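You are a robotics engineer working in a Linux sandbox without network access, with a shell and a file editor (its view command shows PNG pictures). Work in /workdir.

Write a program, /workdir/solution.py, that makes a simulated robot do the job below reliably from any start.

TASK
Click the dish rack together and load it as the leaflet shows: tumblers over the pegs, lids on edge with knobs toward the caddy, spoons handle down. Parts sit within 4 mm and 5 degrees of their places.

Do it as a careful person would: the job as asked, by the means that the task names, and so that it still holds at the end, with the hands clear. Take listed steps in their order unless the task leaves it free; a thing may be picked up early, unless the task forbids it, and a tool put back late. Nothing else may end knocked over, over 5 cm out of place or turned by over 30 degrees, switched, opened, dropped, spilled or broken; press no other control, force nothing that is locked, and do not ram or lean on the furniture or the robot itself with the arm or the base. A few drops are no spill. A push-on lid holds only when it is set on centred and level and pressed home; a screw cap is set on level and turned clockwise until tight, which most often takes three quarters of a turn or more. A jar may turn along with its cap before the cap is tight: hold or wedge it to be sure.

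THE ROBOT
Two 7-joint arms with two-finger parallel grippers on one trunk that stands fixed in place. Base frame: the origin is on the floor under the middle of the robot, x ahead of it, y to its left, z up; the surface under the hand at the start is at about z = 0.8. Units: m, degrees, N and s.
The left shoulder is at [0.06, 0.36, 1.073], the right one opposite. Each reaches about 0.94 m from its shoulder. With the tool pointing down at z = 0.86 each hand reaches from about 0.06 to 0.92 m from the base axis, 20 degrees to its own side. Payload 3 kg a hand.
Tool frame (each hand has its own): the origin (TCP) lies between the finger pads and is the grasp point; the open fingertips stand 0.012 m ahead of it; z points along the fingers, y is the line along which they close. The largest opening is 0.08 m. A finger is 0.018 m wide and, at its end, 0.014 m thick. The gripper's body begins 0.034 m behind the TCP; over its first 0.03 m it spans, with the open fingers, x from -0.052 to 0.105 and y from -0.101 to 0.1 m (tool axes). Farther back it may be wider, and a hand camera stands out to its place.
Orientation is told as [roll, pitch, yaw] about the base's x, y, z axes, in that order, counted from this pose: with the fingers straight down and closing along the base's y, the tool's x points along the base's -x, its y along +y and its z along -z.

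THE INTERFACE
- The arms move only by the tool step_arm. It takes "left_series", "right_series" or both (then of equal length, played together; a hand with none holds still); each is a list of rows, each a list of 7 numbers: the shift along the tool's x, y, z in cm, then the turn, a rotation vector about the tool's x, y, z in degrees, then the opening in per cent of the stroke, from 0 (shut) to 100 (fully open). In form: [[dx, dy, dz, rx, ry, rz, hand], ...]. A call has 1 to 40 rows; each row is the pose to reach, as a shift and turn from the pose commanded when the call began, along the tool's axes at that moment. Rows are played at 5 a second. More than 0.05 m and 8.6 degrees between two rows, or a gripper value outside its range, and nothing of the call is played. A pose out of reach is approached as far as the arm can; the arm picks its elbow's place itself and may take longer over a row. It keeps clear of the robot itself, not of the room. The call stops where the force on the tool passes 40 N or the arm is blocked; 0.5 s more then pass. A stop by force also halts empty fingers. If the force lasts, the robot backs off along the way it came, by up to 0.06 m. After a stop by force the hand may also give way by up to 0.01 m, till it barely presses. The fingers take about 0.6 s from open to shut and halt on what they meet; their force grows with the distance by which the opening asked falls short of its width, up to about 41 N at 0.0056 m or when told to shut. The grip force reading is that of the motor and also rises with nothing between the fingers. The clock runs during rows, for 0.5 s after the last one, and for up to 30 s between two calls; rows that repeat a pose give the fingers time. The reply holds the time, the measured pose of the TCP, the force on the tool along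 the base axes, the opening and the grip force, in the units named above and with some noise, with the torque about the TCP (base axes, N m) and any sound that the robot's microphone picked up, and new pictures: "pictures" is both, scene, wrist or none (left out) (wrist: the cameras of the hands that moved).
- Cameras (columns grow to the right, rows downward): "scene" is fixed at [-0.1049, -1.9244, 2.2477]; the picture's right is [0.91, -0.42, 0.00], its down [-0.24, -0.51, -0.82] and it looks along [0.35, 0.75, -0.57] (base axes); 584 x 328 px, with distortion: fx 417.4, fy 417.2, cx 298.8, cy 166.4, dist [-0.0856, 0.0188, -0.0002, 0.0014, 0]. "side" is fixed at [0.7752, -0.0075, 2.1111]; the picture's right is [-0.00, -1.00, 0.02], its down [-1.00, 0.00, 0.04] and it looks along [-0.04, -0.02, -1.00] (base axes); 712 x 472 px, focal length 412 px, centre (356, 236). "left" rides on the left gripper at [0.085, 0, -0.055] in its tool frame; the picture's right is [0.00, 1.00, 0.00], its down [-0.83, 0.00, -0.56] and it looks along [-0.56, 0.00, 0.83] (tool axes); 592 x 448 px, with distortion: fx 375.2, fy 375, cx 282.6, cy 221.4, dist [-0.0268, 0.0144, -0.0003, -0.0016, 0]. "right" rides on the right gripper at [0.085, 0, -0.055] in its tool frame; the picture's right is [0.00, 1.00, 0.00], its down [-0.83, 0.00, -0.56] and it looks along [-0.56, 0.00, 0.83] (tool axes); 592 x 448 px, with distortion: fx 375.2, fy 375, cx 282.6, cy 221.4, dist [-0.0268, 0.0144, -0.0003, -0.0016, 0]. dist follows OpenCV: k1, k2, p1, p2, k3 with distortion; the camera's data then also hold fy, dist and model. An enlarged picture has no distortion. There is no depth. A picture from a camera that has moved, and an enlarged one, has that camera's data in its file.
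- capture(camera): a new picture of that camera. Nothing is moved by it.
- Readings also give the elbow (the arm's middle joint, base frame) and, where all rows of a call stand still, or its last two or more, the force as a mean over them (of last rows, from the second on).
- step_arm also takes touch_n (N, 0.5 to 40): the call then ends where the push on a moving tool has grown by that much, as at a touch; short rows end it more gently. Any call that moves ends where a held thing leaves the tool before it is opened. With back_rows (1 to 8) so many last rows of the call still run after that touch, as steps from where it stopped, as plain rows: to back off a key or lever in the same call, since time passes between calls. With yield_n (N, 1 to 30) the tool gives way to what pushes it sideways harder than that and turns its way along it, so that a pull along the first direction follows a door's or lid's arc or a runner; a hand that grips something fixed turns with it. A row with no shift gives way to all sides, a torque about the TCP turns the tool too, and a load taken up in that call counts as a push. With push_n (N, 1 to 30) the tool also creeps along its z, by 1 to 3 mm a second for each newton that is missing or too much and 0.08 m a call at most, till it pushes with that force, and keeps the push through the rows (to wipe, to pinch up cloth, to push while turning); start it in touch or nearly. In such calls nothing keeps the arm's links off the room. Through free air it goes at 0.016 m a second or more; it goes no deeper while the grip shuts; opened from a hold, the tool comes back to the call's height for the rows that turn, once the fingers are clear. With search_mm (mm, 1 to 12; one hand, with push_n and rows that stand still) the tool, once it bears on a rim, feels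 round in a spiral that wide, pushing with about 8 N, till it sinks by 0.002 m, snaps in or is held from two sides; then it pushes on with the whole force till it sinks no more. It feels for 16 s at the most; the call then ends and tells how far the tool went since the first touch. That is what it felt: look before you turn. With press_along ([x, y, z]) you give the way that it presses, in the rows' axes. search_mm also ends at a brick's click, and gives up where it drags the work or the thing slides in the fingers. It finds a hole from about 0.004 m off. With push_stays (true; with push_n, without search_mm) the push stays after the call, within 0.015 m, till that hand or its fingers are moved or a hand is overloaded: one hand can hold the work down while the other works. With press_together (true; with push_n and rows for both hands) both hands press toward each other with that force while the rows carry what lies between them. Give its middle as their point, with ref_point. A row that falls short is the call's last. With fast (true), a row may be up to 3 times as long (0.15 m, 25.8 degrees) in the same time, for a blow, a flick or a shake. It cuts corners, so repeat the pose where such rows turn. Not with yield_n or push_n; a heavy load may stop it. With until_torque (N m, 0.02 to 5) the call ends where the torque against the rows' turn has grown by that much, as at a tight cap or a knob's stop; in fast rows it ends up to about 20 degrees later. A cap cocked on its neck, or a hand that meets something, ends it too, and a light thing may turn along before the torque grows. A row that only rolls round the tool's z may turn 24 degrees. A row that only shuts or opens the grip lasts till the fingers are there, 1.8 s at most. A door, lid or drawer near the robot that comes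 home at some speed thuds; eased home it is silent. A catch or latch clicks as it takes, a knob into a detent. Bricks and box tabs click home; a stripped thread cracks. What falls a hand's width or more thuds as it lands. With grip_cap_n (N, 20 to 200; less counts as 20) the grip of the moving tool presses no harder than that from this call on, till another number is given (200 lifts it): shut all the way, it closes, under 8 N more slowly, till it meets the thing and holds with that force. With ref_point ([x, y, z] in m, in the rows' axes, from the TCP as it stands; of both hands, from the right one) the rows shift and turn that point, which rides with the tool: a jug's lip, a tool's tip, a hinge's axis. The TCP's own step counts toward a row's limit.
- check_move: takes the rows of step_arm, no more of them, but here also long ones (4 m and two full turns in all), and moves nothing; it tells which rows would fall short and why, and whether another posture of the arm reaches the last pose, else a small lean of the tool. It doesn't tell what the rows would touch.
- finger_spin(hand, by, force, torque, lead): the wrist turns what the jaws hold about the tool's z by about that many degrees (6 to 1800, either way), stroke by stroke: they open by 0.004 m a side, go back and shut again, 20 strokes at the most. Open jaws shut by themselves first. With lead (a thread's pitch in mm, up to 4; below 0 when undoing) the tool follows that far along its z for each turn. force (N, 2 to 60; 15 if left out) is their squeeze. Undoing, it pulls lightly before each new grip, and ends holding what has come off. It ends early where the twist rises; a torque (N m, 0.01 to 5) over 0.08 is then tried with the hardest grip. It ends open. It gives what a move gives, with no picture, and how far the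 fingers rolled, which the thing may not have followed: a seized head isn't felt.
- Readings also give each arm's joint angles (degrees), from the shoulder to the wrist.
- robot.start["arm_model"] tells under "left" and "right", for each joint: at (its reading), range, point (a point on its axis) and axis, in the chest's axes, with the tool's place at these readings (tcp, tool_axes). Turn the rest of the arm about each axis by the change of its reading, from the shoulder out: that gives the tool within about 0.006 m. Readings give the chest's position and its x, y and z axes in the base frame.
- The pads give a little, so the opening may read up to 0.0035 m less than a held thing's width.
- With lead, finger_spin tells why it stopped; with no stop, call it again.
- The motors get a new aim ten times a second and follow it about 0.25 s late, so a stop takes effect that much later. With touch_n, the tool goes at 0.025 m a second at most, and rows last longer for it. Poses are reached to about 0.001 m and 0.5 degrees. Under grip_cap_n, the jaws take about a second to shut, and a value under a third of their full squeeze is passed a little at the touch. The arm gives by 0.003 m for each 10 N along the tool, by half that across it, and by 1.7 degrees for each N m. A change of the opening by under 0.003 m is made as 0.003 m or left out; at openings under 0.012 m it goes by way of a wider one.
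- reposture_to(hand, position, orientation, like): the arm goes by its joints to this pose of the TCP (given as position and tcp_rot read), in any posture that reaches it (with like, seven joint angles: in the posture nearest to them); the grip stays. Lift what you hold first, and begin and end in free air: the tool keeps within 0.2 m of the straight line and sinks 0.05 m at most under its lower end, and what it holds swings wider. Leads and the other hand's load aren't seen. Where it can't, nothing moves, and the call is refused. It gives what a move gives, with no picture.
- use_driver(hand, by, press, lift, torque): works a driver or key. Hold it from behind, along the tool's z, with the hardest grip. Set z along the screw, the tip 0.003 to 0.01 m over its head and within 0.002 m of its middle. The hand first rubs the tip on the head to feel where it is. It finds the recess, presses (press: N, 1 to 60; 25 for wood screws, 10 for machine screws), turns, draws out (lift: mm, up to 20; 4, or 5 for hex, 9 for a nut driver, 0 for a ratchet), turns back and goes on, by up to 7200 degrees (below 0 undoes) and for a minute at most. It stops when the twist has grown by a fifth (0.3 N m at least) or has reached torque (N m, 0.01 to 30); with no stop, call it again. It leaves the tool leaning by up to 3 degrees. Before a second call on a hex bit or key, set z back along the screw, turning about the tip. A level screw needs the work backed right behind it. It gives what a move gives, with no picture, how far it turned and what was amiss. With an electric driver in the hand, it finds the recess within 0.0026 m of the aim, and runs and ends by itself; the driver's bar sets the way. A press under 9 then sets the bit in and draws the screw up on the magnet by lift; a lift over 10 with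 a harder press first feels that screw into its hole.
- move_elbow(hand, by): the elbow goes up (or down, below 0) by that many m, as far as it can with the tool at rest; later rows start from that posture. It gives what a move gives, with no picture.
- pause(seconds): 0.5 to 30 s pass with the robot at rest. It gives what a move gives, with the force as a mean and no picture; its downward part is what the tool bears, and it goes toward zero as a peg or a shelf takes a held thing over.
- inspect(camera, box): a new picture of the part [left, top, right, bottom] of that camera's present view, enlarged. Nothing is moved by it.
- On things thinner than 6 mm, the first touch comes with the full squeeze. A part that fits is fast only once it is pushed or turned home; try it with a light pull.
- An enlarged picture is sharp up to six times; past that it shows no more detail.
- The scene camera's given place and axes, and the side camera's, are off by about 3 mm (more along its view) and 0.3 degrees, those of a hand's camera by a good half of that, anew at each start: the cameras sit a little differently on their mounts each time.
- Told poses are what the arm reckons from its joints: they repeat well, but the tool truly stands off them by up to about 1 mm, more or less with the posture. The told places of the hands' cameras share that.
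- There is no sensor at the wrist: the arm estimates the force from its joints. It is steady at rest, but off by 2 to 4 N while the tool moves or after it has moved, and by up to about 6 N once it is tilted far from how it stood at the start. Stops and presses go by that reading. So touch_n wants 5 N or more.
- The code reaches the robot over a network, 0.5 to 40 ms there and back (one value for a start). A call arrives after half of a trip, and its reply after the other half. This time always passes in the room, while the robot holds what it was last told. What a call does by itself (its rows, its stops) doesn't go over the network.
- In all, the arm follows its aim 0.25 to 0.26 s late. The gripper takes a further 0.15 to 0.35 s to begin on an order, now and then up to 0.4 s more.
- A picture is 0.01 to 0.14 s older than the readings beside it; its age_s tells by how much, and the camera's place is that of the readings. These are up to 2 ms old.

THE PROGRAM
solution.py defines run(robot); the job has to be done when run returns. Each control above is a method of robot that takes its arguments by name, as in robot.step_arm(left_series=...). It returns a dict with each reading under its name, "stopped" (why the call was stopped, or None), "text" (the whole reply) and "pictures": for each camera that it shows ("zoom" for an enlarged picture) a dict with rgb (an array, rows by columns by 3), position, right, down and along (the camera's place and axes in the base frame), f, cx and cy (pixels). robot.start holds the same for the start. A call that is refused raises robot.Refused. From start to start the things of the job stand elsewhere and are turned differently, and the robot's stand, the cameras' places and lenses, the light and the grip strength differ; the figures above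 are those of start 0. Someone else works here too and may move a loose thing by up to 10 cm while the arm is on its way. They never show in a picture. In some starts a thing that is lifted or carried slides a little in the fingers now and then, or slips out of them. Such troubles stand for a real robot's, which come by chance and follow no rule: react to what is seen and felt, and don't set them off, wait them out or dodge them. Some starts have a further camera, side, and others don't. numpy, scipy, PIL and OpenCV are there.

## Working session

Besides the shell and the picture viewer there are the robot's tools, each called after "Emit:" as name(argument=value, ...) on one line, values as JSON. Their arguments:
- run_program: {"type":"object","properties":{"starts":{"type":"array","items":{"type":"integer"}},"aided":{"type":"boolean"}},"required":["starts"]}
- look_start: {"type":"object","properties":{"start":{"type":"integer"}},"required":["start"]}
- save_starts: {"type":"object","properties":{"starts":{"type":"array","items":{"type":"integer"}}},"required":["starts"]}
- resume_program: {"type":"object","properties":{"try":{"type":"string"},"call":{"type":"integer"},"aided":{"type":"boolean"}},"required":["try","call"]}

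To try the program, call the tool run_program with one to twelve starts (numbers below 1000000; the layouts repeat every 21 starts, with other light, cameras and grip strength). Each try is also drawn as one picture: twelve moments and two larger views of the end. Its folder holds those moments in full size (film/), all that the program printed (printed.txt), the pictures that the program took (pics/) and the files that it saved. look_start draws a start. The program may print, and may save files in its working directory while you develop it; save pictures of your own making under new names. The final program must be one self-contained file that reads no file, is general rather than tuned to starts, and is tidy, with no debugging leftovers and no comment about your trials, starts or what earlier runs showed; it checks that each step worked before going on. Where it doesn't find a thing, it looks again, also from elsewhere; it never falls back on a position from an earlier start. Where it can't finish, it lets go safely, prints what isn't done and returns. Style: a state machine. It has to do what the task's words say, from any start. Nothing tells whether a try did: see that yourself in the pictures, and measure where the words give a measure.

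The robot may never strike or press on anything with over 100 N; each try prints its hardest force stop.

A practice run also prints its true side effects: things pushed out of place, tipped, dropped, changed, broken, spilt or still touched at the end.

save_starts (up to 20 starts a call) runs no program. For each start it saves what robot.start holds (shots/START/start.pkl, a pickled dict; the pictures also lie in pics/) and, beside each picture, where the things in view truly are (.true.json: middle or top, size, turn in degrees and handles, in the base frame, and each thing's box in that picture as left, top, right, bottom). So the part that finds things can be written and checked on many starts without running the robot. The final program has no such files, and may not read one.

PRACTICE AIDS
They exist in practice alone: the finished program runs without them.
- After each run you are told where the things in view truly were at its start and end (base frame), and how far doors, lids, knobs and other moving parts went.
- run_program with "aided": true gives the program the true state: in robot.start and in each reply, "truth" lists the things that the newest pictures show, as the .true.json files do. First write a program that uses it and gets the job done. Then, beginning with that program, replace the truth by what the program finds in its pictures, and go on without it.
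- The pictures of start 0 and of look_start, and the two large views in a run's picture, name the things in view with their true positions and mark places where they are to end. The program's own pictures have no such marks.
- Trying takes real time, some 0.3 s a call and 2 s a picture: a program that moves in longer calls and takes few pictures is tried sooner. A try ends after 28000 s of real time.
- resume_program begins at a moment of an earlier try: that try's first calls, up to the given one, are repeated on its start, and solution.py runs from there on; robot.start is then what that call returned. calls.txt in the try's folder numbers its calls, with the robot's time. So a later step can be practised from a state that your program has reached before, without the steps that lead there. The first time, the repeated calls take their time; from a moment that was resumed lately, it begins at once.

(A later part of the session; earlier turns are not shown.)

```bash
cd /workdir && cat src/00_head.py src/10_shapes.py src/15_parts.py
```

```text
"""Click the dish rack together and load it in the order of its leaflet.

A state machine (class Job) runs the steps. Things are found in the pictures of the two hand
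cameras by matching outlines of known parts; grips and paths are chosen against a model of the arms
and of what stands on the table. Units: m, degrees, N. Poses are 4 x 4 matrices in the base frame.
"""
import functools
import itertools
import math
from dataclasses import dataclass, replace

import cv2
import numpy as np
from numpy.linalg import inv, norm
from scipy.linalg import eigvalsh
from scipy.ndimage import map_coordinates
from scipy.sparse.csgraph import dijkstra
from scipy.spatial import ConvexHull
from scipy.spatial.distance import cdist
from scipy.spatial.transform import Rotation

TABLE, TABLE_FRONT, TABLE_LEFT, TABLE_RIGHT = 0.8, 0.42, 0.5, -0.74
LEFT_WALL, BACK_WALL = 0.64, 1.17
FINGERTIP = 0.012


class Trouble(Exception):
    """A step can't go on as planned."""


# ---------------------------------------------------------------- geometry

def pose(x=0.0, y=0.0, z=0.0, rx=0.0, ry=0.0, rz=0.0):
    """A shift and turns about the fixed x, y and z axes, in that order."""
    T = np.eye(4)
    T[:3, :3] = Rotation.from_euler("xyz", [rx, ry, rz], degrees=True).as_matrix()
    T[:3, 3] = x, y, z
    return T


def twist(step):
    """The pose of a six-vector, or of each of a stack: a shift and a rotation vector in radians."""
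    T = np.tile(np.eye(4), (*step.shape[:-1], 1, 1))
    T[..., :3, :3] = Rotation.from_rotvec(step[..., 3:]).as_matrix()
    T[..., :3, 3] = step[..., :3]
    return T


def untwist(T):
    return np.r_[T[:3, 3], Rotation.from_matrix(T[:3, :3]).as_rotvec()]


def carry(T, points):
    """Points moved by a pose, or by each of a stack of poses."""
    shift = T[:3, 3] if T.ndim == 2 else T[..., None, :3, 3]
    return np.asarray(points, float) @ T[..., :3, :3].swapaxes(-1, -2) + shift


def shifted(T, offset):
    out = T.copy()
    out[..., :3, 3] += offset
    return out


def raised(T, height):
    return shifted(T, (0.0, 0.0, height))


def apart(A, B):
    """Distance and angle between two poses."""
    step = untwist(inv(A) @ B)
    return float(norm(step[:3])), math.degrees(norm(step[3:]))


def unit(v):
    v = np.asarray(v, float)
    return v / (norm(v, axis=-1, keepdims=True) + 1e-12)


def angle(a, b):
    return math.degrees(math.acos(np.clip(unit(a) @ unit(b), -1.0, 1.0)))


def wrap(degrees, period=360.0):
    return (degrees + period / 2) % period - period / 2


def heading(T):
    return math.degrees(math.atan2(T[1, 0], T[0, 0]))


def roll_pitch_yaw(T):
    """A tool pose's orientation as the robot counts it."""
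    R = T @ pose(ry=180)
    yaw = heading(R)
    R = pose(rz=-yaw) @ R
    return [math.degrees(math.atan2(-R[1, 2], R[1, 1])), math.degrees(math.atan2(-R[2, 0], R[0, 0])), yaw]


def lean(T):
    return angle(T[:3, 2], (0, 0, 1))


def tool(point, azimuth=0.0, tilt=0.0, flipped=False):
    """The TCP at a point, fingers down but swung by tilt toward the azimuth; the camera trails unless flipped."""
    return pose(*point, ry=-tilt, rz=azimuth) @ pose(ry=180, rz=180 if flipped else 0)


# ---------------------------------------------------------------- shapes: unions of convex pieces

def block(x, y, z, bevel=0.0):
    """Corners of a box from its ranges in mm; a single number stands for the range from minus to plus it."""
    spans = np.array([(-s, s) if np.isscalar(s) else s for s in (x, y, z)], float)
    cuts = [np.eye(3)[k] == 0 for k in range(3)] if bevel else [np.zeros(3)]
    return np.vstack([list(itertools.product(*(spans + np.outer(cut, (bevel, -bevel))))) for cut in cuts]) / 1000


def lathe(profile, x=0.0, y=0.0, sides=32):
    """A convex turned piece from (radius, height) pairs in mm."""
    a = np.arange(sides) * 2 * math.pi / sides
    return np.vstack([np.c_[x + r * np.cos(a), y + r * np.sin(a), np.full(sides, z)] for r, z in profile]) / 1000


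def hollow(profile, wall, sides=12):
    """A turned cup, open at the first of its (radius, height) pairs, as its bottom and the staves of its wall."""
    rings = lathe([(r - inset, z) for r, z in profile[:2] for inset in (0, wall)], sides=sides).reshape(4, sides, 3)
    return [lathe(profile[1:], sides=sides)] + [rings[:, [k - 1, k]].reshape(-1, 3) for k in range(sides)]


def slabs(profile, half):
    """An upright plate from (half width, height) pairs in mm, as a stack of convex slabs."""
    return [np.array([(s * w, t * half, z) for w, z in pair for s in (-1, 1) for t in (-1, 1)]) / 1000
            for pair in zip(profile, profile[1:]) if pair[1][1] > pair[0][1]]


def wire(path, radius):
    """A round wire along a path in mm, as a chain of rods."""
    path = np.array(path, float)
    a = np.arange(12)[:, None] * math.pi / 6
    along = unit(np.gradient(path, axis=0))
    u = unit(np.cross(along, (0, 1, 0)))
    rings = [p + radius * (np.cos(a) * s + np.sin(a) * np.cross(t, s)) for p, t, s in zip(path, along, u)]
    return [np.vstack(pair) / 1000 for pair in zip(rings, rings[1:])]


class Solid:
    """A body to keep clear of."""

    def __init__(self, pieces, grain=0.012):
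        self.hulls, self.grain = [ConvexHull(piece) for piece in pieces], grain
        planes = [np.unique(hull.equations.round(4), axis=0) for hull in self.hulls]
        self.starts = np.cumsum([0] + [len(p) for p in planes[:-1]])
        self.planes = np.vstack(planes).T.astype(np.float32)
        self.corners = np.vstack(pieces)
        self.low, self.high = self.corners.min(0), self.corners.max(0)
        self.middle = (self.low + self.high) / 2

    def skin(self):
        """Points all over the surface, about a grain apart."""
        shares = np.array([(a, b, 24 - a - b) for a in range(25) for b in range(25 - a)]) / 24
        skin = np.vstack([(shares @ hull.points[hull.simplices]).reshape(-1, 3) for hull in self.hulls])
        skin = skin[np.argsort(-norm(skin - self.middle, axis=1))]
        return skin[np.unique(np.floor(skin / self.grain), axis=0, return_index=True)[1]]

    def distance(self, points, within):
        """A lower bound of the points' distances, tight where it is less than within."""
        out = np.maximum(self.low - points, points - self.high).max(-1)
        near = out < within
        batches = np.array_split(points[near].astype(np.float32), 1 + near.sum() * self.planes.size // 4_000_000)
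        sides = (batch @ self.planes[:3] + self.planes[3] for batch in batches)
        out[near] = np.concatenate([np.maximum.reduceat(some, self.starts, axis=1).min(1) for some in sides])
        return out

    def hides(self, eye, points):
        """Which points lie behind the body, seen from the eye."""
        here = eye.astype(np.float32) @ self.planes[:3] + self.planes[3]
        rise = points.astype(np.float32) @ self.planes[:3] + self.planes[3] - here + 1e-9
        crossing = -here / rise
        enter = np.maximum.reduceat(np.where(rise < 0, crossing, 0), self.starts, axis=1)
        leave = np.minimum.reduceat(np.where(rise > 0, crossing, 1), self.starts, axis=1)
        return (np.maximum(enter, 0) < np.minimum(leave, 0.995)).any(1)


# ---------------------------------------------------------------- the parts

@dataclass(frozen=True)
class Stuff:
    """A material: its ranges of the three tones, and the mix of red, green and blue that falls across its edge."""
    ranges: tuple
    edge: tuple = None

    def likeness(self, tones):
        low, high = np.array(self.ranges, np.float32).T
        return np.clip(0.5 + np.minimum(tones - low, high - tones) / (0.35, 0.14, 0.14), 0, 1).min(-1)


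PALE = Stuff(((-0.2, 9), (0.18, 0.75), (-9, 0.3)), (0, 0, 1))
BLACK = Stuff(((-9, -0.65), (0.1, 0.8), (-9, 0.3)), (-0.33, -0.33, -0.33))
STEEL = Stuff(((-0.55, 9), (0.15, 0.75), (-9, 0.3)))
RED = Stuff(((-9, 9), (-9, 0), (0.55, 9)), (1, -1, 0))
BLUE = Stuff(((-9, 9), (0.75, 9), (-9, 0)), (-1, 0, 1))
MIRROR = Stuff(())


@dataclass
class Grip:
    """A tool pose in the thing's frame, the width it closes on, the opening to come with, and a handicap.

    An edge that lies too low to be taken squarely is taken by one of the grip's scoops: the jaws shut on it aslant,
    and as the hand goes on by the scoop's heave, the thing swings up about its far side into the square grip.
    """
    T: np.ndarray
    width: float
    opening: float
    cost: float = 0.0
    scoops: list = ()
    heave: tuple = (0.0, 0.0, 0.0)


@dataclass(eq=False)
class Rest:
    """A way to lie on the table: the pose over a point of it and the turns to look for.

    A fall may have marks and a proof of its own; if it has no turns, it is looked for in any pose.
    """
    T: np.ndarray
    yaws: tuple = ()
    marks: list = ()
    proof: float = 0.65


@dataclass(eq=False)
class Kind:
    """A type of thing.

    Marks are its visible pieces by stuff, and the screen is what of itself may hide them. It is first looked for in
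    its rests and, once dropped, as it looks in its falls. Its grips bring it to its seat; spare grips only serve to
    pass it to the other hand. Unless steady, it stands only in a holder. Turned about its z by any of twins it is the
    same. Proof is the share of its contour that the pictures must bear out. It sinks into its seat by depth; the empty
    hand waits hover away from it. If it has a core, only that tells two of them apart, as the rest may nest.
    """
    name: str
    solid: Solid
    marks: list = ()
    rests: list = ()
    grips: list = ()
    twins: tuple = (0, 180)
    proof: float = 0.5
    depth: float = 0.0
    hover: float = 0.1
    screen: Solid = None
    falls: list = (Rest(pose()),)
    spares: list = ()
    steady: bool = True
    core: Solid = None

    @property
    def lift(self):
        return max(self.depth + 0.035, 0.05)

    def distinct(self, poses):
        """The poses but those in which it lies much as in an earlier one."""
        kept, corners = [], self.solid.skin[::5]
        for T in poses:
            if not kept or norm(carry(self.alike(kept), corners) - carry(T, corners), axis=2).max(1).min() > 0.02:
                kept.append(T)
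        return kept

    def alike(self, places):
        """The poses, for each of these, in which it fills the same room."""
        return (np.array(places)[:, None] @ np.array([pose(rz=turn) for turn in self.twins])).reshape(-1, 4, 4)


@dataclass(eq=False)
class Thing:
    kind: Kind
    T: np.ndarray

    @property
    def middle(self):
        return carry(self.T, self.kind.solid.middle)

    @property
    def foot(self):
        return np.r_[self.middle[:2], carry(self.T, self.kind.solid.corners)[:, 2].min()]

    @property
    def fallen(self):
        """Whether it lies otherwise than in one of its rests on the table."""
        upright = any(angle(self.T[2, :3], rest.T[2, :3]) < 8 for rest in self.kind.rests)
        return not upright or self.foot[2] > TABLE + 0.011

    @property
    def screens(self):
        return [Thing(Kind("screen", self.kind.screen), self.T)] if self.kind.screen else []

    def hides(self, eye, points):
        T = inv(self.T)
        return self.kind.solid.hides(carry(T, eye), carry(T, points))

    def touches(self, other, within):
        return other.kind.solid.distance(carry(inv(other.T) @ self.T, self.kind.solid.skin), within).min() < within

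    def doubles(self, other):
        """Whether it would stand inside the other, or fill much the same room as another of its kind."""
        solid, T = other.kind.solid, inv(other.T) @ self.T
        if other.kind is not self.kind:
            return solid.distance(carry(T, [self.kind.solid.middle]), 0.01)[0] < -0.004
        solid = self.kind.core or solid
        boxed = np.abs(carry(T, solid.skin) - solid.middle) < (solid.high - solid.low) / 2 + 0.004
        return boxed.all(1).mean() > 0.2


def pinches(point, azimuth, tilts, width, opening, cost=0.0, rise=0.0):
    """Grips at a point in mm that close across the azimuth and lean along it, with the camera on either side."""
    return [Grip(raised(tool(np.array(point) / 1000, azimuth, tilt, flipped), rise * abs(math.sin(math.radians(tilt)))),
                 width / 1000, opening / 1000, cost + (tilt / 50) ** 2) for tilt in tilts for flipped in (False, True)]


def edge_grips(pieces, edges, across, thickness, bite, cost=2.0):
    """Grips over a thin edge, for pairs of a point on it and the way in; the fingers reach past it by bite (mm)."""
    grips, width = [], thickness / 1000
    for (point, inward), side in itertools.product(edges, (-1, 1)):
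        T = pose(*np.divide(point, 1000))
        T[:3, 2], T[:3, 0] = unit(inward), unit(np.cross(across, inward)) * side
        T[:3, 1] = np.cross(T[:3, 2], T[:3, 0])
        square, corners = T @ pose(z=bite / 1000 - FINGERTIP), carry(inv(T), np.vstack(pieces))
        grips.append(Grip(square, width, width + 0.016, cost, []))
        for skew in (-65, -55, -42, -25, 25, 42, 55, 65):
            low, turn = np.sign(skew) * side, pose(rx=-skew * side)
            gape = bite / 1000 * math.tan(math.radians(abs(skew))) + width / math.cos(math.radians(skew))
            catch = T @ pose(y=low * width / 2) @ turn @ pose(0, -low * gape / 2, bite / 1000 - FINGERTIP)
            pivot = T @ pose(*corners[np.argmax(low * corners @ turn[1, :3])])
            heave = (pivot @ turn @ inv(pivot) @ square - catch)[:3, 3]
            if gape < 0.071:
                grips[-1].scoops.append(Grip(catch, gape, gape + 0.009, cost + (skew / 30) ** 2, (), heave))
    return grips


def handle_grips(side, width, holds):
    """Grips across a spoon's handle from one of its sides, for triples of stand-off, height (mm) and tilt."""
    return [Grip(pose(rz=side) @ pose(0, y / 1000, z / 1000, rx=90 - tilt) @ pose(rz=turn), width / 1000, 0.03,
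                 (88 - z) / 50) for turn in (-90, 90) for y, z, tilt in holds]


def tray(x, y, floor, top, side, end):
    """A floor and four walls, of which side and end are the thicknesses."""
    walls = ([(sorted((s * x, s * (x - side))), y) for s in (-1, 1)]
             + [(x, sorted((s * y, s * (y - end)))) for s in (-1, 1)])
    return [block(x, y, floor)] + [block(*wall, (floor[0], top), min(side, end) / 4) for wall in walls]


def rounded(x, y, radius, profile):
    """A box with rounded corners from (inset, height) pairs in mm."""
    return np.vstack([lathe([(radius - inset, z) for inset, z in profile], sx * (x - radius), sy * (y - radius), 16)
                      for sx in (-1, 1) for sy in (-1, 1)])


def lid(name, radius):
    def shape(sides):
        dome = [(radius - 2, 0), (radius, 2), (radius, 3.8), (0.85 * radius, 6), (0.7 * radius, 8),
                (0.4 * radius, 11.6), (10, 13.5)]
        return [lathe(profile, sides=sides) for profile in (dome, [(10.7, 13.5), (8.6, 17.4)], [(8.6, 17.4), (8.6, 22)],
                                                            [(8.6, 21), (13.1, 24.7), (13.1, 36.2), (10, 38)])]

    grips = [Grip(tool((-0.004, 0, 0.029), 0, tilt), 0.026, 0.046, ((tilt - 34) / 10) ** 2)
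             for tilt in (26, 30, 33, 35)]
    return Kind(name, Solid(shape(16)), [(shape(48), STEEL), (shape(32)[1:], BLACK)], [Rest(pose(), (0,))], grips,
                ROUND, proof=0.65, depth=0.036, screen=Solid([lathe([(radius - 4, 1), (radius - 4, 2.5)])]),
                falls=[Rest(pose(), (), [(shape(48), STEEL), (shape(32)[1:], Stuff((), BLACK.edge))])],
                spares=edge_grips(shape(16), [((radius, 0, 2.5), (-1, 0, 0.06))], (0.06, 0, 1), 5, 14))


ROUND = tuple(range(0, 360, 15))
HALF_TURN, FULL_TURN = tuple(range(0, 180, 3)), tuple(range(0, 360, 4))
PEGS = [(x, y) for x in (48, -48) for y in (100, 0, -100)]
PEG = [(19.2, 14), (12.3, 53.6), (8.3, 58.8)]
PANEL_EDGE = [(80, -18), (80, 0), (100, 0), (100, 12), (96, 18), (88, 31), (85, 39), (84, 46), (84, 64), (85, 71),
              (88, 79), (96, 92), (100, 98), (100, 110), (60, 110), (60, 121), (57, 124)]
PANEL_HOLDS = [((x, 0, z), (dx, 0, dz)) for x, z, dx, dz in (
    (45, 124, 0, -1), (45, 124, -1, -2), (45, 124, 1, -2), (0, -18, 0, 1), (60, -18, 0, 1),
    (60, -18, -1, 2), (60, -18, 1, 2), (84, 55, -1, 0), (85, 60, -2, -1), (85, 50, -2, 1), (96, 108, -1, -1),
    (98, 102, -2, -1), (88, 110, -1, -3), (96, 2, -1, 1), (98, 8, -2, 1))]
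CADDY_HOLDS = [((x, 0, z), (dx, 0, dz)) for x, z, dx, dz in (
    (0, 0, 0, 1), (60, 0, 0, 1), (60, 85, 0, -1), (102.5, 42, -1, 0), (96, 78, -1, -1), (96, 7, -1, 1))]
LID_SLOTS = (146, 76, 6, -64)
HOOP = [(24, 19), (27.5, 60.5), (29.5, 64.4), (33.3, 67.1), (43.5, 67.1), (47.4, 64.2), (48.9, 60.6), (54.1, 19)]
HOOPS = [rod for y in LID_SLOTS for side in (-1, 1) for foot, flare in ((8.2, 0), (-6, -7.5))
         for rod in wire([(side * x, y + foot + flare * (z - 19) / 48, z) for x, z in HOOP], 2.4)]
CUP, CUP_FOOT = [(28.8, 0), (22, 78), (20, 80)], [(22.2, 76.5), (22.1, 77.7), (19.5, 80)]
CRATE = block(102.5, 18.5, (0, 85))
BOWL = carry(pose(0, 0.002, 0.1355, rx=90), lathe([(22.5, -0.5), (22.5, 1), (12, 5)]) * (15.5 / 22.5, 1, 1))
WEDGE = np.array([(x, y, z) for x, z in ((-8, 0), (117, 310), (217, 0)) for y in (-500, 8)]) / 1000
SWINGS = (-30, -15, 0, 15, 30)

BASE = Kind("base", Solid(tray(110, 180, (0, 14), 30, 5, 21) + [lathe(PEG, x, y, 8) for x, y in PEGS], 0.025),
            [([lathe(PEG, x, y, 16) for x, y in PEGS], PALE),
             ([rounded(110, 180, 12, [(2, 7.5), (0, 9.5), (0, 28.3), (2, 30.3)])], BLACK)],
            [Rest(pose(), HALF_TURN)],
            [grip for y, tilts, cost in ((0, SWINGS, 0), (0, (-42, 42), 3), (35, (30, 42), 5), (-35, (-30, -42), 5))
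             for grip in pinches((107.5, -y, 28), 90, tilts, 5, 24, cost, rise=0.009)], proof=0.65)
PANEL = Kind("panel", Solid(slabs(PANEL_EDGE, 5), 0.02), [(slabs(PANEL_EDGE, 4.5), PALE)],
             [Rest(pose(z=0.024), HALF_TURN)], pinches((0, 0, 114), 0, SWINGS, 10, 34)
             + edge_grips(slabs(PANEL_EDGE, 5), [((0, 0, 124), (0, 0, -1))], (0, 1, 0), 10, 16),
             depth=0.018, falls=[Rest(pose(0, 0.053, 0.005, rx=90))],
             spares=[grip for bite, cost in ((16, 2), (10, 8))
                     for grip in edge_grips(slabs(PANEL_EDGE, 5), PANEL_HOLDS, (0, 1, 0), 10, bite, cost)],
             steady=False)
HOLDER = Kind("panel holder", Solid([block(90, 55, (0, 21))]))
BASKET = Kind("basket", Solid(tray(110, 180, (0, 19), 75, 7, 6) + [block(105, (-135, -131), (19, 69))]
                              + [block(sorted((s * 22, s * 56)), (y - 16, y + 11), (19, 70))
                                 for s in (-1, 1) for y in LID_SLOTS], 0.025),
              [(HOOPS, PALE),
               ([rounded(109.7, 179.7, 10, [(2, z), (0, z + 2), (0, z + 6), (2, z + 8)]) for z in (14, 67)]
                + [rounded(108, 178, 10, [(0, 16), (0, 70)]), block(67, (162, 177), (0, 14)),
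                   block(67, (-177, -162), (0, 14))], BLACK)],
              [Rest(pose(), HALF_TURN), Rest(pose(rz=180), HALF_TURN)],
              [grip for x in (-107, 107) for y in (0, -35, 35)
               for grip in pinches((x, y, 60), 90, SWINGS, 5, 30, cost=abs(y) / 10, rise=0.008)], (0,),
              proof=0.72, depth=0.016, screen=Solid(tray(103, 173, (0, 1), 72, 1, 1)[1:]))
TUMBLER = Kind("tumbler", Solid(hollow(CUP, 2.5)), [([lathe(CUP)], MIRROR), ([lathe(CUP_FOOT)], STEEL)],
               [Rest(pose(), (0,))],
               pinches((0, 0, 67), 0, (0, 12, 24, 36), 46, 74) + pinches((0, 0, 64), 0, (50, 64), 47, 74, cost=2),
               ROUND, depth=0.045, screen=Solid([lathe([(27, 1), (20.5, 76)], sides=12)]),
               falls=[Rest(pose(-0.04, 0, 0.0287, ry=95), (), [([lathe(CUP)], STEEL), ([lathe(CUP_FOOT)], MIRROR)],
                           proof=0.42),
                      Rest(pose(z=0.014), (0,), proof=0.55)],
               spares=[replace(grip, cost=2) for z, tilts in ((28, (65, 90, 115)), (14, (140, 160, 180)))
                       for grip in pinches((0, 0, z), 0, tilts, 57.6 - 0.175 * z, 74)]
               + edge_grips([lathe(CUP)], [((27.5, 0, 0), (-0.087, 0, 1))], (1, 0, 0.087), 2.5, 16, cost=10))
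LARGE_LID, SMALL_LID = lid("large lid", 75), lid("small lid", 60)
CADDY = Kind("caddy", Solid([block(102.5, sorted((s * 13, s * 18.5)), (0, 85)) for s in (-1, 1)]
                            + [block((max(x - 7, -102.5), min(x + 7, 102.5)), 13, (0, 85))
                               for x in range(-100, 101, 40)], 0.015),
             [([CRATE], PALE)], [Rest(pose(), HALF_TURN)],
             pinches((20, 0, 82), 90, (-12, 0, 12), 14, 22) + pinches((60, 0, 82), 90, (-12, 0, 12), 14, 22, cost=0.3)
             + pinches((0, 0, 74), 0, SWINGS, 37, 62) + pinches((-60, 0, 76), 0, (30, 45), 37, 56, cost=3),
             proof=0.8, depth=0.056, screen=Solid([block(102, 18, (0.5, 84.5))]),
             falls=[Rest(pose(0, 0.042, 0.0185, rx=90), (), [
                 ([CRATE], PALE), ([block((x - 13, x + 13), 13, (83.9, 84.1)) for x in range(-80, 81, 40)], MIRROR)])],
             spares=edge_grips([CRATE], [((x, 15.75, 85), (0, 0, -1)) for x in range(-80, 81, 40)], (0, 1, 0), 5.5, 13)
             + edge_grips([CRATE], CADDY_HOLDS, (0, 1, 0), 37, 18))
SPOON = Kind("spoon", Solid([block(6.5, 5, (0, 92)), block(3, 2, (92, 113)), block(15.5, 4, (113, 158), 3)], 0.01),
             [([block(6.4, 4.7, (0, 92), 1.9)], RED), ([BOWL], STEEL)], [Rest(pose(0, 0.079, 0.005, rx=90), FULL_TURN)],
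             handle_grips(0, 12, ((9, 88, 0), (9, 50, 0), (12, 50, 30), (12, 25, 30), (12, 70, -30))),
             (0,), depth=0.08, hover=0.055, falls=[Rest(pose(0, 0.079, 0.005, rx=90), proof=0.55)],
             spares=[grip for side, width in ((90, 9), (180, 12), (270, 9))
                     for grip in handle_grips(side, width, ((9, 20, 0), (11, 30, 30), (11, 15, 30), (12, 25, 50)))],
             core=Solid([block(5, 3, (0, 92))], 0.004))
MAT = Kind("mat", Solid([block(260, 190, (0, 4))], 0.05))
STAND = Kind("leaflet on its stand", Solid([WEDGE], 0.05), [([WEDGE], STEEL)])
UNSEEN = Kind("unseen things", Solid([block((380, 1200), (-900, 640), (0, 160)),
                                      block((950, 1200), (-900, -100), (0, 320))], 0.3))


@dataclass(eq=False)
class Seat:
    """A place in the leaflet: a pose on the thing in another seat.

    Counted from it, entries are the poses that the hand may aim for and leans those that a thing may settle in.
    Play is how far off it may end; a panel is in once it has clicked.
    """
    name: str
    kind: Kind
    carrier: "Seat" = None
    offset: np.ndarray = None
    entries: list = ()
    play: tuple = (0.0035, 4.0)
    leans: tuple = (pose(),)
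    thing: Thing = None
    attempts: int = 0
    clicked: bool = False

    @property
    def T(self):
        return self.carrier.thing.T @ self.offset

    def miss(self, thing):
        """How far the thing's middle is from its place, and by how much it is turned."""
        turn = (angle(thing.T[:3, 2], self.T[:3, 2]) if self.kind.twins is ROUND
                else min(apart(thing.T, self.T @ lean)[1] for lean in self.leans))
        return norm(thing.middle - carry(self.T, self.kind.solid.middle)), turn

    def handicap(self, T):
        """A thing that may go in under any turn is best set as the leaflet draws it."""
        return apart(T, self.T)[1] / 8 if len(self.entries) > 1 else 0.0

    def takes(self, thing):
        return self.clicked if self.kind is PANEL else (np.array(self.miss(thing)) < self.play).all()


def lid_seat(number, basket):
    """A lid stands on two rails. It is set down with its foot well forward, so that it settles nearly upright."""
    kind, height = (LARGE_LID, 0.0985) if number < 3 else (SMALL_LID, 0.0813)
    foot = height - 0.031
    entry = pose(0, -foot - 0.001, 0.0013, rx=-1.5) @ pose(y=foot)
    leans = [pose(0, -foot, ahead, rx=turn) @ pose(y=foot) for ahead, turn in ((0, 3), (-0.005, 10), (0.001, -7))]
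    leans += [pose(side, 0.006) @ leans[0] for side in (-0.038, 0.038)]
    return Seat(f"lid {number}", kind, basket, pose(0, LID_SLOTS[number - 1] / 1000, height, rx=90), [entry],
                (0.014, 14.0), leans)


def spoon_seat(number, caddy):
    """A spoon stands loosely in its compartment: it may lean any way, and its bowl may face sideways."""
    leans = [pose(rx=rx, ry=ry) @ pose(rz=turn) for turn in (0, 90)
             for rx, ry in ((0, 0), (6, 0), (-6, 0), (0, 5), (0, -5), (7, 6), (7, -6), (-7, 6), (-7, -6))]
    entries = [pose(z=z, rz=turn) for z, turn in ((0.006, 0), (0.006, -10), (0.006, -20), (0.018, -21), (0.018, -34))]
    return Seat(f"spoon {number}", SPOON, caddy, pose(0.12 - 0.04 * number, 0, 0.005, rz=180), entries, (0.018, 45.0),
                leans)


def leaflet():
    """The seats in the order in which they are filled. The caddy's bay is at the basket's -y end."""
    home = [pose(z=-0.003)]
    base = Seat("base", BASE)
    basket = Seat("basket", BASKET, base, pose(z=0.142), home)
    caddy = Seat("caddy", CADDY, basket, pose(0, -0.155, 0.019), home)
    return [base,
            *(Seat(f"end panel {n}", PANEL, base, pose(0, y, 0.032), home) for n, y in enumerate((0.168, -0.168), 1)),
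            *(Seat(f"tumbler {n}", TUMBLER, base, pose(x / 1000, y / 1000, 0.014), home)
              for n, (x, y) in enumerate(PEGS, 1)),
            basket, *(lid_seat(n, basket) for n in range(1, 5)),
            caddy, *(spoon_seat(n, caddy) for n in range(1, 6))]
```

```bash
cd /workdir && cat src/50_job.py | sed -n 1,330p
```

```text
# ---------------------------------------------------------------- choosing moves

DETOUR_COST, HANDOVER_COST = 1.5, 4
HANDS_APART = 0.012


@dataclass
class Move:
    """Which arm takes a thing with which grip, where it leaves it, and the other arm's move if that takes it over.

    That onward move begins aloft.
    """
    cost: float
    arm: Arm
    thing: Thing
    grip: Grip
    start: np.ndarray = None
    take: Visit = None
    end: np.ndarray = None
    leave: Visit = None
    onward: "Move" = None
    aloft: bool = False

    @property
    def last(self):
        return self.onward.last if self.onward else self


def best(options):
    return min(filter(None, options), key=lambda move: move.cost, default=None)


def first(options):
    return next(filter(None, options), None)


def moves(arm, thing, grips, starts, ends):
    """The cheapest move of one arm to each end that it can reach."""
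    found = []
    take_cost, takes = arm.visits(thing, grips, starts)
    usable = np.flatnonzero(np.isfinite(take_cost).any(1))
    if not len(usable):
        return found
    leave_cost, leaves = arm.visits(thing, [grips[g] for g in usable], ends)
    for e in np.flatnonzero(np.isfinite(leave_cost).any(0)):
        found.append(min((Move(take_cost[g, s] + leave_cost[k, e]
                               + (np.abs(takes[g, s].q_loaded - leaves[k, e].q_loaded).max() / 100) ** 2,
                               arm, thing, grips[g], starts[s], takes[g, s], ends[e], leaves[k, e])
                          for k, g in enumerate(usable) if np.isfinite(leave_cost[k, e])
                          for s in np.flatnonzero(np.isfinite(take_cost[g]))), key=lambda move: move.cost))
    return found


def cheapest(cell, thing, grips, goals, handicap=None):
    """The best move of either arm that brings the thing to one of the goals, or None."""
    starts, ends = thing.kind.alike([thing.T]), thing.kind.alike(goals)
    found = [move for arm in cell.arms for move in moves(arm, thing, grips, starts, ends)]
    for move in found:
        move.cost += handicap(move.end) if handicap else 0
    return best(found)


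def halts(arm, thing, grips, places):
    """For each grip that serves the thing at one of the places, a move that begins and ends there; cheapest first."""
    places = thing.kind.alike(places)
    costs, visits = arm.visits(thing, grips, places)
    found = [Move(costs[g, p], arm, thing, grips[g], places[p], visits[g, p], places[p], visits[g, p])
             for g, p in enumerate(costs.argmin(1)) if np.isfinite(costs[g, p])]
    return sorted(found, key=lambda move: move.cost)


def parking(cell, thing):
    """Free places on the table, the roomiest and nearest to both arms first."""
    places = np.array([pose(x, y, TABLE, rz=yaw) @ rest.T for x in np.arange(0.46, 1.0, 0.025)
                       for y in np.arange(-0.28, 0.45, 0.025) for rest in thing.kind.rests
                       for yaw in range(0, rest.yaws[-1] + 1, 30)])
    room = np.concatenate([cell.room(thing, some) for some in np.array_split(places, 60)])
    order = np.argsort(norm(places[:, :2, 3] - (0.62, 0.1), axis=1) - 10 * room)
    return places[order[room[order] > 0.012]]


def refuge(cell, move):
    """A move that begins where the load of this one can be put: back where it stood or, if it lay, at a free place."""
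    kind = move.thing.kind
    free = parking(cell, move.thing)[:60] if kind.steady and Thing(kind, move.start).fallen else ()
    return len(free) and first(halts(move.arm, move.thing, [move.grip], free)) or (None if move.aloft else move)


def by_way_of_table(cell, thing, goals):
    """The first of two moves that bring a thing to a goal by setting it down in between, with the cost of both."""
    kind = thing.kind
    grips = [*kind.grips, *(kind.spares if thing.fallen else ())]
    there, onward = ([found for arm in cell.arms if (found := halts(arm, thing, *end))]
                     for end in ((grips, [thing.T]), (kind.grips, goals)))
    if not (there and onward and kind.steady):
        return None

    def costs(options, places):
        total = np.vstack([found[0].arm.visits(thing, [move.grip for move in found], kind.alike(places))[0]
                           + [[move.cost] for move in found] for found in options])
        return total.reshape(len(total), len(places), -1).min((0, 2))

    places, batch = parking(cell, thing), 4000 // (len(kind.grips) * len(kind.twins))
    least, place = np.inf, None
    for k in range(0, min(len(places), 40 * batch), batch):
        if least < 5 + k / batch:
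            break
        some = places[k:k + batch]
        total = costs(there, some)
        if np.isfinite(total).any():
            total[np.isfinite(total)] += costs(onward, some[np.isfinite(total)])
        if total.min() < least:
            least, place = total.min(), some[total.argmin()]
    move = None if place is None else cheapest(cell, thing, grips, [place])
    return move and replace(move, cost=least + DETOUR_COST)


def meeting(giving, taking, twin):
    """Join a move of one arm to a move of the other in free air, where the thing counts as turned by twin."""
    thing, cell = giving.thing, giving.arm.cell
    rng, tools = cell.rng, np.array([giving.grip.T, twin @ taking.grip.T])
    aims = [(0.3, -2 * move.arm.chain.shoulder[1], -0.6) for move in (giving, taking)]
    spots = rng.uniform((0.52, -0.25, 0.96), (0.72, 0.3, 1.26), (300, 3))
    spots = spots[cell.gaps(spots[:, None], 0.09, [thing]) > 0.03][:48]
    places = np.array([pose(*spot) for spot in spots])
    for place in places:
        aimed = Rotation.align_vectors(unit(rng.normal(aims, 0.4)), rng.normal(tools[:, :3, 2], 0.01))
        place[:3, :3] = aimed[0].as_matrix()
    places = places @ pose(*-thing.kind.solid.middle)
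    total, visits = 8 * (spots[:, 2] - TABLE) + 30 * np.maximum(0.62 - spots[:, 0], 0), []
    for move, T in zip((giving, taking), tools):
        cost, found = move.arm.holds(thing, move.grip, places @ T)
        total, visits = total + move.cost + cost, [*visits, found]
    for k in np.argsort(total)[:np.isfinite(total).sum()]:
        links, radii = giving.arm.body(visits[0][k].q_loaded)
        others, sizes = taking.arm.body([visits[1][k].q_loaded, visits[1][k].q_empty])
        gaps, at_hover = (cdist(links[0], centres) - radii[:, None] - sizes for centres in others)
        skin, arms = carry(places[k], thing.kind.solid.skin), np.vstack([links[0, len(HAND):], others[0, len(HAND):]])
        if min(gaps[len(HAND):].min(), gaps[:, len(HAND):].min(), cdist(skin, arms).min() - radii[-1],
               cell.gaps(skin, 0.0, [thing])) > 0.03 and at_hover[2 * len(FINGER):].min() > 0.025:
            return replace(giving, cost=total[k] + HANDOVER_COST, end=places[k], leave=visits[0][k],
                           onward=replace(taking, start=places[k] @ twin, take=visits[1][k], aloft=True))
    return None


def relays(givings, takings):
    """Moves that begin as one of givings and go on, in the other hand, as one of takings."""
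    def swept(grip, twin):
        centres, radii = hand_balls(np.array([twin @ grip.T @ pose(z=-back) for back in (0, 0.04)]), grip.opening)
        return centres.reshape(-1, 3), np.tile(radii, 2)

    pairs = []
    for giving, taking in itertools.product(givings, takings):
        own, radii = swept(giving.grip, pose())
        gap, turn = max(((cdist(own, swept(taking.grip, pose(rz=turn))[0]) - radii[:, None] - radii).min(), turn)
                        for turn in giving.thing.kind.twins)
        if gap > HANDS_APART:
            pairs.append((giving.cost + taking.cost + 0.03 / gap, giving, taking, pose(rz=turn)))
    return list(filter(None, (meeting(*pair) for _, *pair in sorted(pairs, key=lambda pair: pair[0])[:20])))


def by_way_of_hand(cell, thing, goals):
    """The first of the moves that bring a thing to a goal by passing it to the other hand, and back if need be."""
    grips = [*thing.kind.grips, *thing.kind.spares]
    firsts = {arm: halts(arm, thing, grips, [thing.T]) for arm in cell.arms}
    lasts = {arm: halts(arm, thing, thing.kind.grips, goals)[:3] for arm in cell.arms}
    once = best(move for arm in cell.arms for move in relays(firsts[arm], lasts[arm.other]))
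    return once or best(move for arm in cell.arms if firsts[arm] for move in relays(
        firsts[arm][:10], relays([Move(grip.cost, arm.other, thing, grip) for grip in grips], lasts[arm][:1])))


def way_round(cell, thing, goals, needed):
    """The best detour. Only a fallen thing, or one that has no other way, is passed from hand to hand."""
    parked = by_way_of_table(cell, thing, goals)
    return best([parked, by_way_of_hand(cell, thing, goals)]) if thing.fallen or needed and not parked else parked


def rack_places(cell, base):
    """Where the base can stand so that the arms reach every seat, and a handicap for such a pose."""
    def handicap(T):
        return (((T[0, 3] - 0.76) / 0.02) ** 2 + ((T[1, 3] + 0.1) / 0.06) ** 2 + (wrap(heading(T), 180) / 8) ** 2
                + 4 * math.exp(-cell.room(base, T[None])[0] / 0.012))

    places = np.array([pose(x, y, TABLE, rz=yaw) for x in np.arange(0.73, 0.805, 0.01)
                       for y in np.arange(-0.22, 0.01, 0.01) for yaw in range(-12, 13, 4)])
    places = places[cell.room(base, places) > 0.004]
    if not len(places):
        raise Trouble("there is no room for the rack")
    return sorted(places, key=handicap)[:12], handicap


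# ---------------------------------------------------------------- the job

SURVEY = {
    "left": [((0.50, 0.38), 0.46, 0, 72, 0), ((0.86, 0.33), 0.50, 10, 60, 180), ((0.83, 0.08), 0.50, -25, 58, 0),
             ((0.52, 0.02), 0.44, -80, 68, 0), ((0.56, 0.20), 0.46, 0, 86, 0), ((0.68, 0.36), 0.44, 35, 66, 60)],
    "right": [((0.52, -0.62), 0.46, 0, 72, 0), ((0.80, -0.55), 0.48, -10, 60, 180), ((0.83, -0.18), 0.50, 25, 58, 0),
              ((0.52, -0.15), 0.44, 80, 68, 0), ((0.56, -0.40), 0.46, 0, 86, 0), ((0.62, -0.60), 0.44, -60, 66, 0)],
}
SEARCH_ORDER = (BASE, BASKET, SMALL_LID, LARGE_LID, SPOON, CADDY, PANEL, TUMBLER)
STANDING_SLACK = (0.004, 0.004, 0.0005, 0.3, 0.3, 3)
HELD_SLACK = (0.003, 0.0012, 0.003, 1, 5, 1)
PASSED_SLACK = (0.004, 0.003, 0.004, 3, 6, 3)
RACK_SLACK = (0.003, 0.003, 0.0012, 0.2, 0.2, 0.8)
SEATED_SLACK = (0.002, 0.002, 0.001, 2, 2, 2)
GROPES = np.array([(0, 0, 0), (0, 0, 0), (0, 1.5, 0), (0, -1.5, 0), (1.5, 0, 0), (-1.5, 0, 0)]) / 1000
MOST_ATTEMPTS, MOST_SURVEYS, MOST_TROUBLES = 7, 16, 20


class Job:
    """The state machine: each state is a method that returns the next one, or None at the end."""

    def __init__(self, robot):
        self.cell = Cell(robot)
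        self.seats = leaflet()
        self.move = self.entry = self.last_seen = None
        self.parks = self.in_doubt = False
        self.surveys = self.troubles = self.jams = 0

    def run(self):
        state = self.survey
        while state:
            try:
                state = state()
            except (Trouble, self.cell.robot.Refused) as trouble:
                print(f"{state.__name__}: {trouble}")
                self.troubles += 1
                state = self.recover if self.troubles < MOST_TROUBLES else self.finish
                if self.troubles > MOST_TROUBLES + 2:
                    break
        undone = [seat.name for seat in self.seats if not seat.thing]
        print("Not done: " + ", ".join(undone) if undone else "The rack is clicked together and loaded.")

    # -- states

    def survey(self):
        """Look over the table with both hands and find the parts whose places aren't known."""
        cell, views = self.cell, self.tour()
        if not self.surveys:
            balance(views, cell.arms)
            calibrate(views, cell.arms)
        if self.rack:
            frame = [thing for thing in self.rack if thing.kind in (BASE, PANEL, BASKET)]
            match, = fit(views, [Guess(frame, LYING_SLACK)], cell.things, reach=0.016)
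            if match.support > 0.4:
                self.shift_rack(match.move)
        doubted = [thing for kind in SEARCH_ORDER for thing in self.loose(kind) if self.in_doubt]
        self.surveys, self.in_doubt = self.surveys + 1, False
        scan = Scan(views, [thing for thing in cell.things if thing not in doubted])
        cell.things = scan.known
        scan.confirm(doubted)
        if not self.find(MAT):
            scan.find_furnishings()
        for kind in SEARCH_ORDER:
            scan.find(kind, self.missing(kind))
        if self.seat.carrier and self.missing(self.seat.kind):
            self.search_seat(scan)
        for kind in SEARCH_ORDER if self.last_seen is not None else ():
            for fall in kind.falls:
                for _ in range(self.missing(kind)):
                    if not scan.find_fallen(kind, fall, self.last_seen):
                        break
        panels = [panel.T for panel in self.loose(PANEL)]
        if len(panels) == 2 and not self.find(HOLDER) and apart(*panels)[0] < 0.08:
            cell.things.append(Thing(HOLDER, pose(*sum(panels)[:2, 3] / 2, TABLE, rz=heading(panels[0]))))
        complete = self.find(MAT) and not any(self.missing(kind) for kind in SEARCH_ORDER)
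        return self.choose if complete or self.surveys % 3 == 0 else self.survey

    def choose(self):
        """Plan a move that brings a thing to the next empty seat, or nearer to it."""
        cell, seat = self.cell, self.seat
        self.move, self.jams = None, 0
        if seat is None or seat.attempts >= MOST_ATTEMPTS or self.surveys > MOST_SURVEYS:
            return self.finish
        loose = self.loose(seat.kind)
        if self.in_doubt or not loose:
            return self.survey
        seat.attempts += 1
        if seat.carrier:
            base = self.rack[0].T
            self.shift_rack(pose(*base[:2, 3], TABLE, rz=heading(base)) @ inv(base))
            goals, handicap = [seat.T @ entry for entry in seat.entries], seat.handicap
        else:
            goals, handicap = rack_places(cell, loose[0])
        loose.sort(key=lambda thing: (self.turn(thing), norm(thing.middle - goals[0][:3, 3])))
        for _, things in itertools.groupby(loose, self.turn):
            things = [thing for thing in things if not self.in_the_way(thing, goals[0])]
            direct = first(cheapest(cell, thing, seat.kind.grips, goals, handicap) for thing in things)
            awkward = not direct or seat.carrier and direct.cost > 6.5 and not self.parks
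            detour = first(way_round(cell, thing, goals, not direct) for thing in things[:1 if direct else None]
                           if awkward)
            self.move = best([direct, detour])
            if self.move:
                break
        else:
            for thing in (thing for thing in loose if thing.fallen):
                self.last_seen = thing.middle[:2]
                cell.things.remove(thing)
            raise Trouble(f"no arm can bring a {seat.kind.name} to its seat")
        self.parks = self.move is detour
        self.entry = seat.carrier and inv(seat.T) @ self.move.last.end
        return self.approach

    def approach(self):
        """Close in on the thing, checking on the way that it is still there."""
        move, arm, thing = self.move, self.move.arm, self.move.thing
        thing.T = move.start
        arm.other.travel(arm.other.home)
        if arm.opening < 0.08:
            arm.set_jaws(0.08)
        arm.travel(move.take.q_empty)
        self.locate(STANDING_SLACK)
        arm.opening, catch = move.take.grip.opening, move.take.grip.T
        stopped = arm.line(shifted(thing.T @ catch, 0.35 * move.take.way), pace=0.03)["stopped"]
        if not stopped:
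            match = settle([arm.look()], thing, self.cell.things, STANDING_SLACK)
            if match.support < 0.25:
                raise Trouble(f"the {thing.kind.name} is no longer where it was")
            thing.T = move.start = match.move @ thing.T
            stopped = arm.line(thing.T @ catch, touch_n=10)["stopped"]
        if stopped and apart(arm.T, thing.T @ catch)[0] > 0.004:
            self.cell.snags.append(thing.T @ catch)
            raise Trouble(f"the hand met something on its way to the {thing.kind.name}")
        return self.grasp

    def grasp(self):
        """Shut the jaws and lift the thing."""
        move, arm, thing = self.move, self.move.arm, self.move.thing
```

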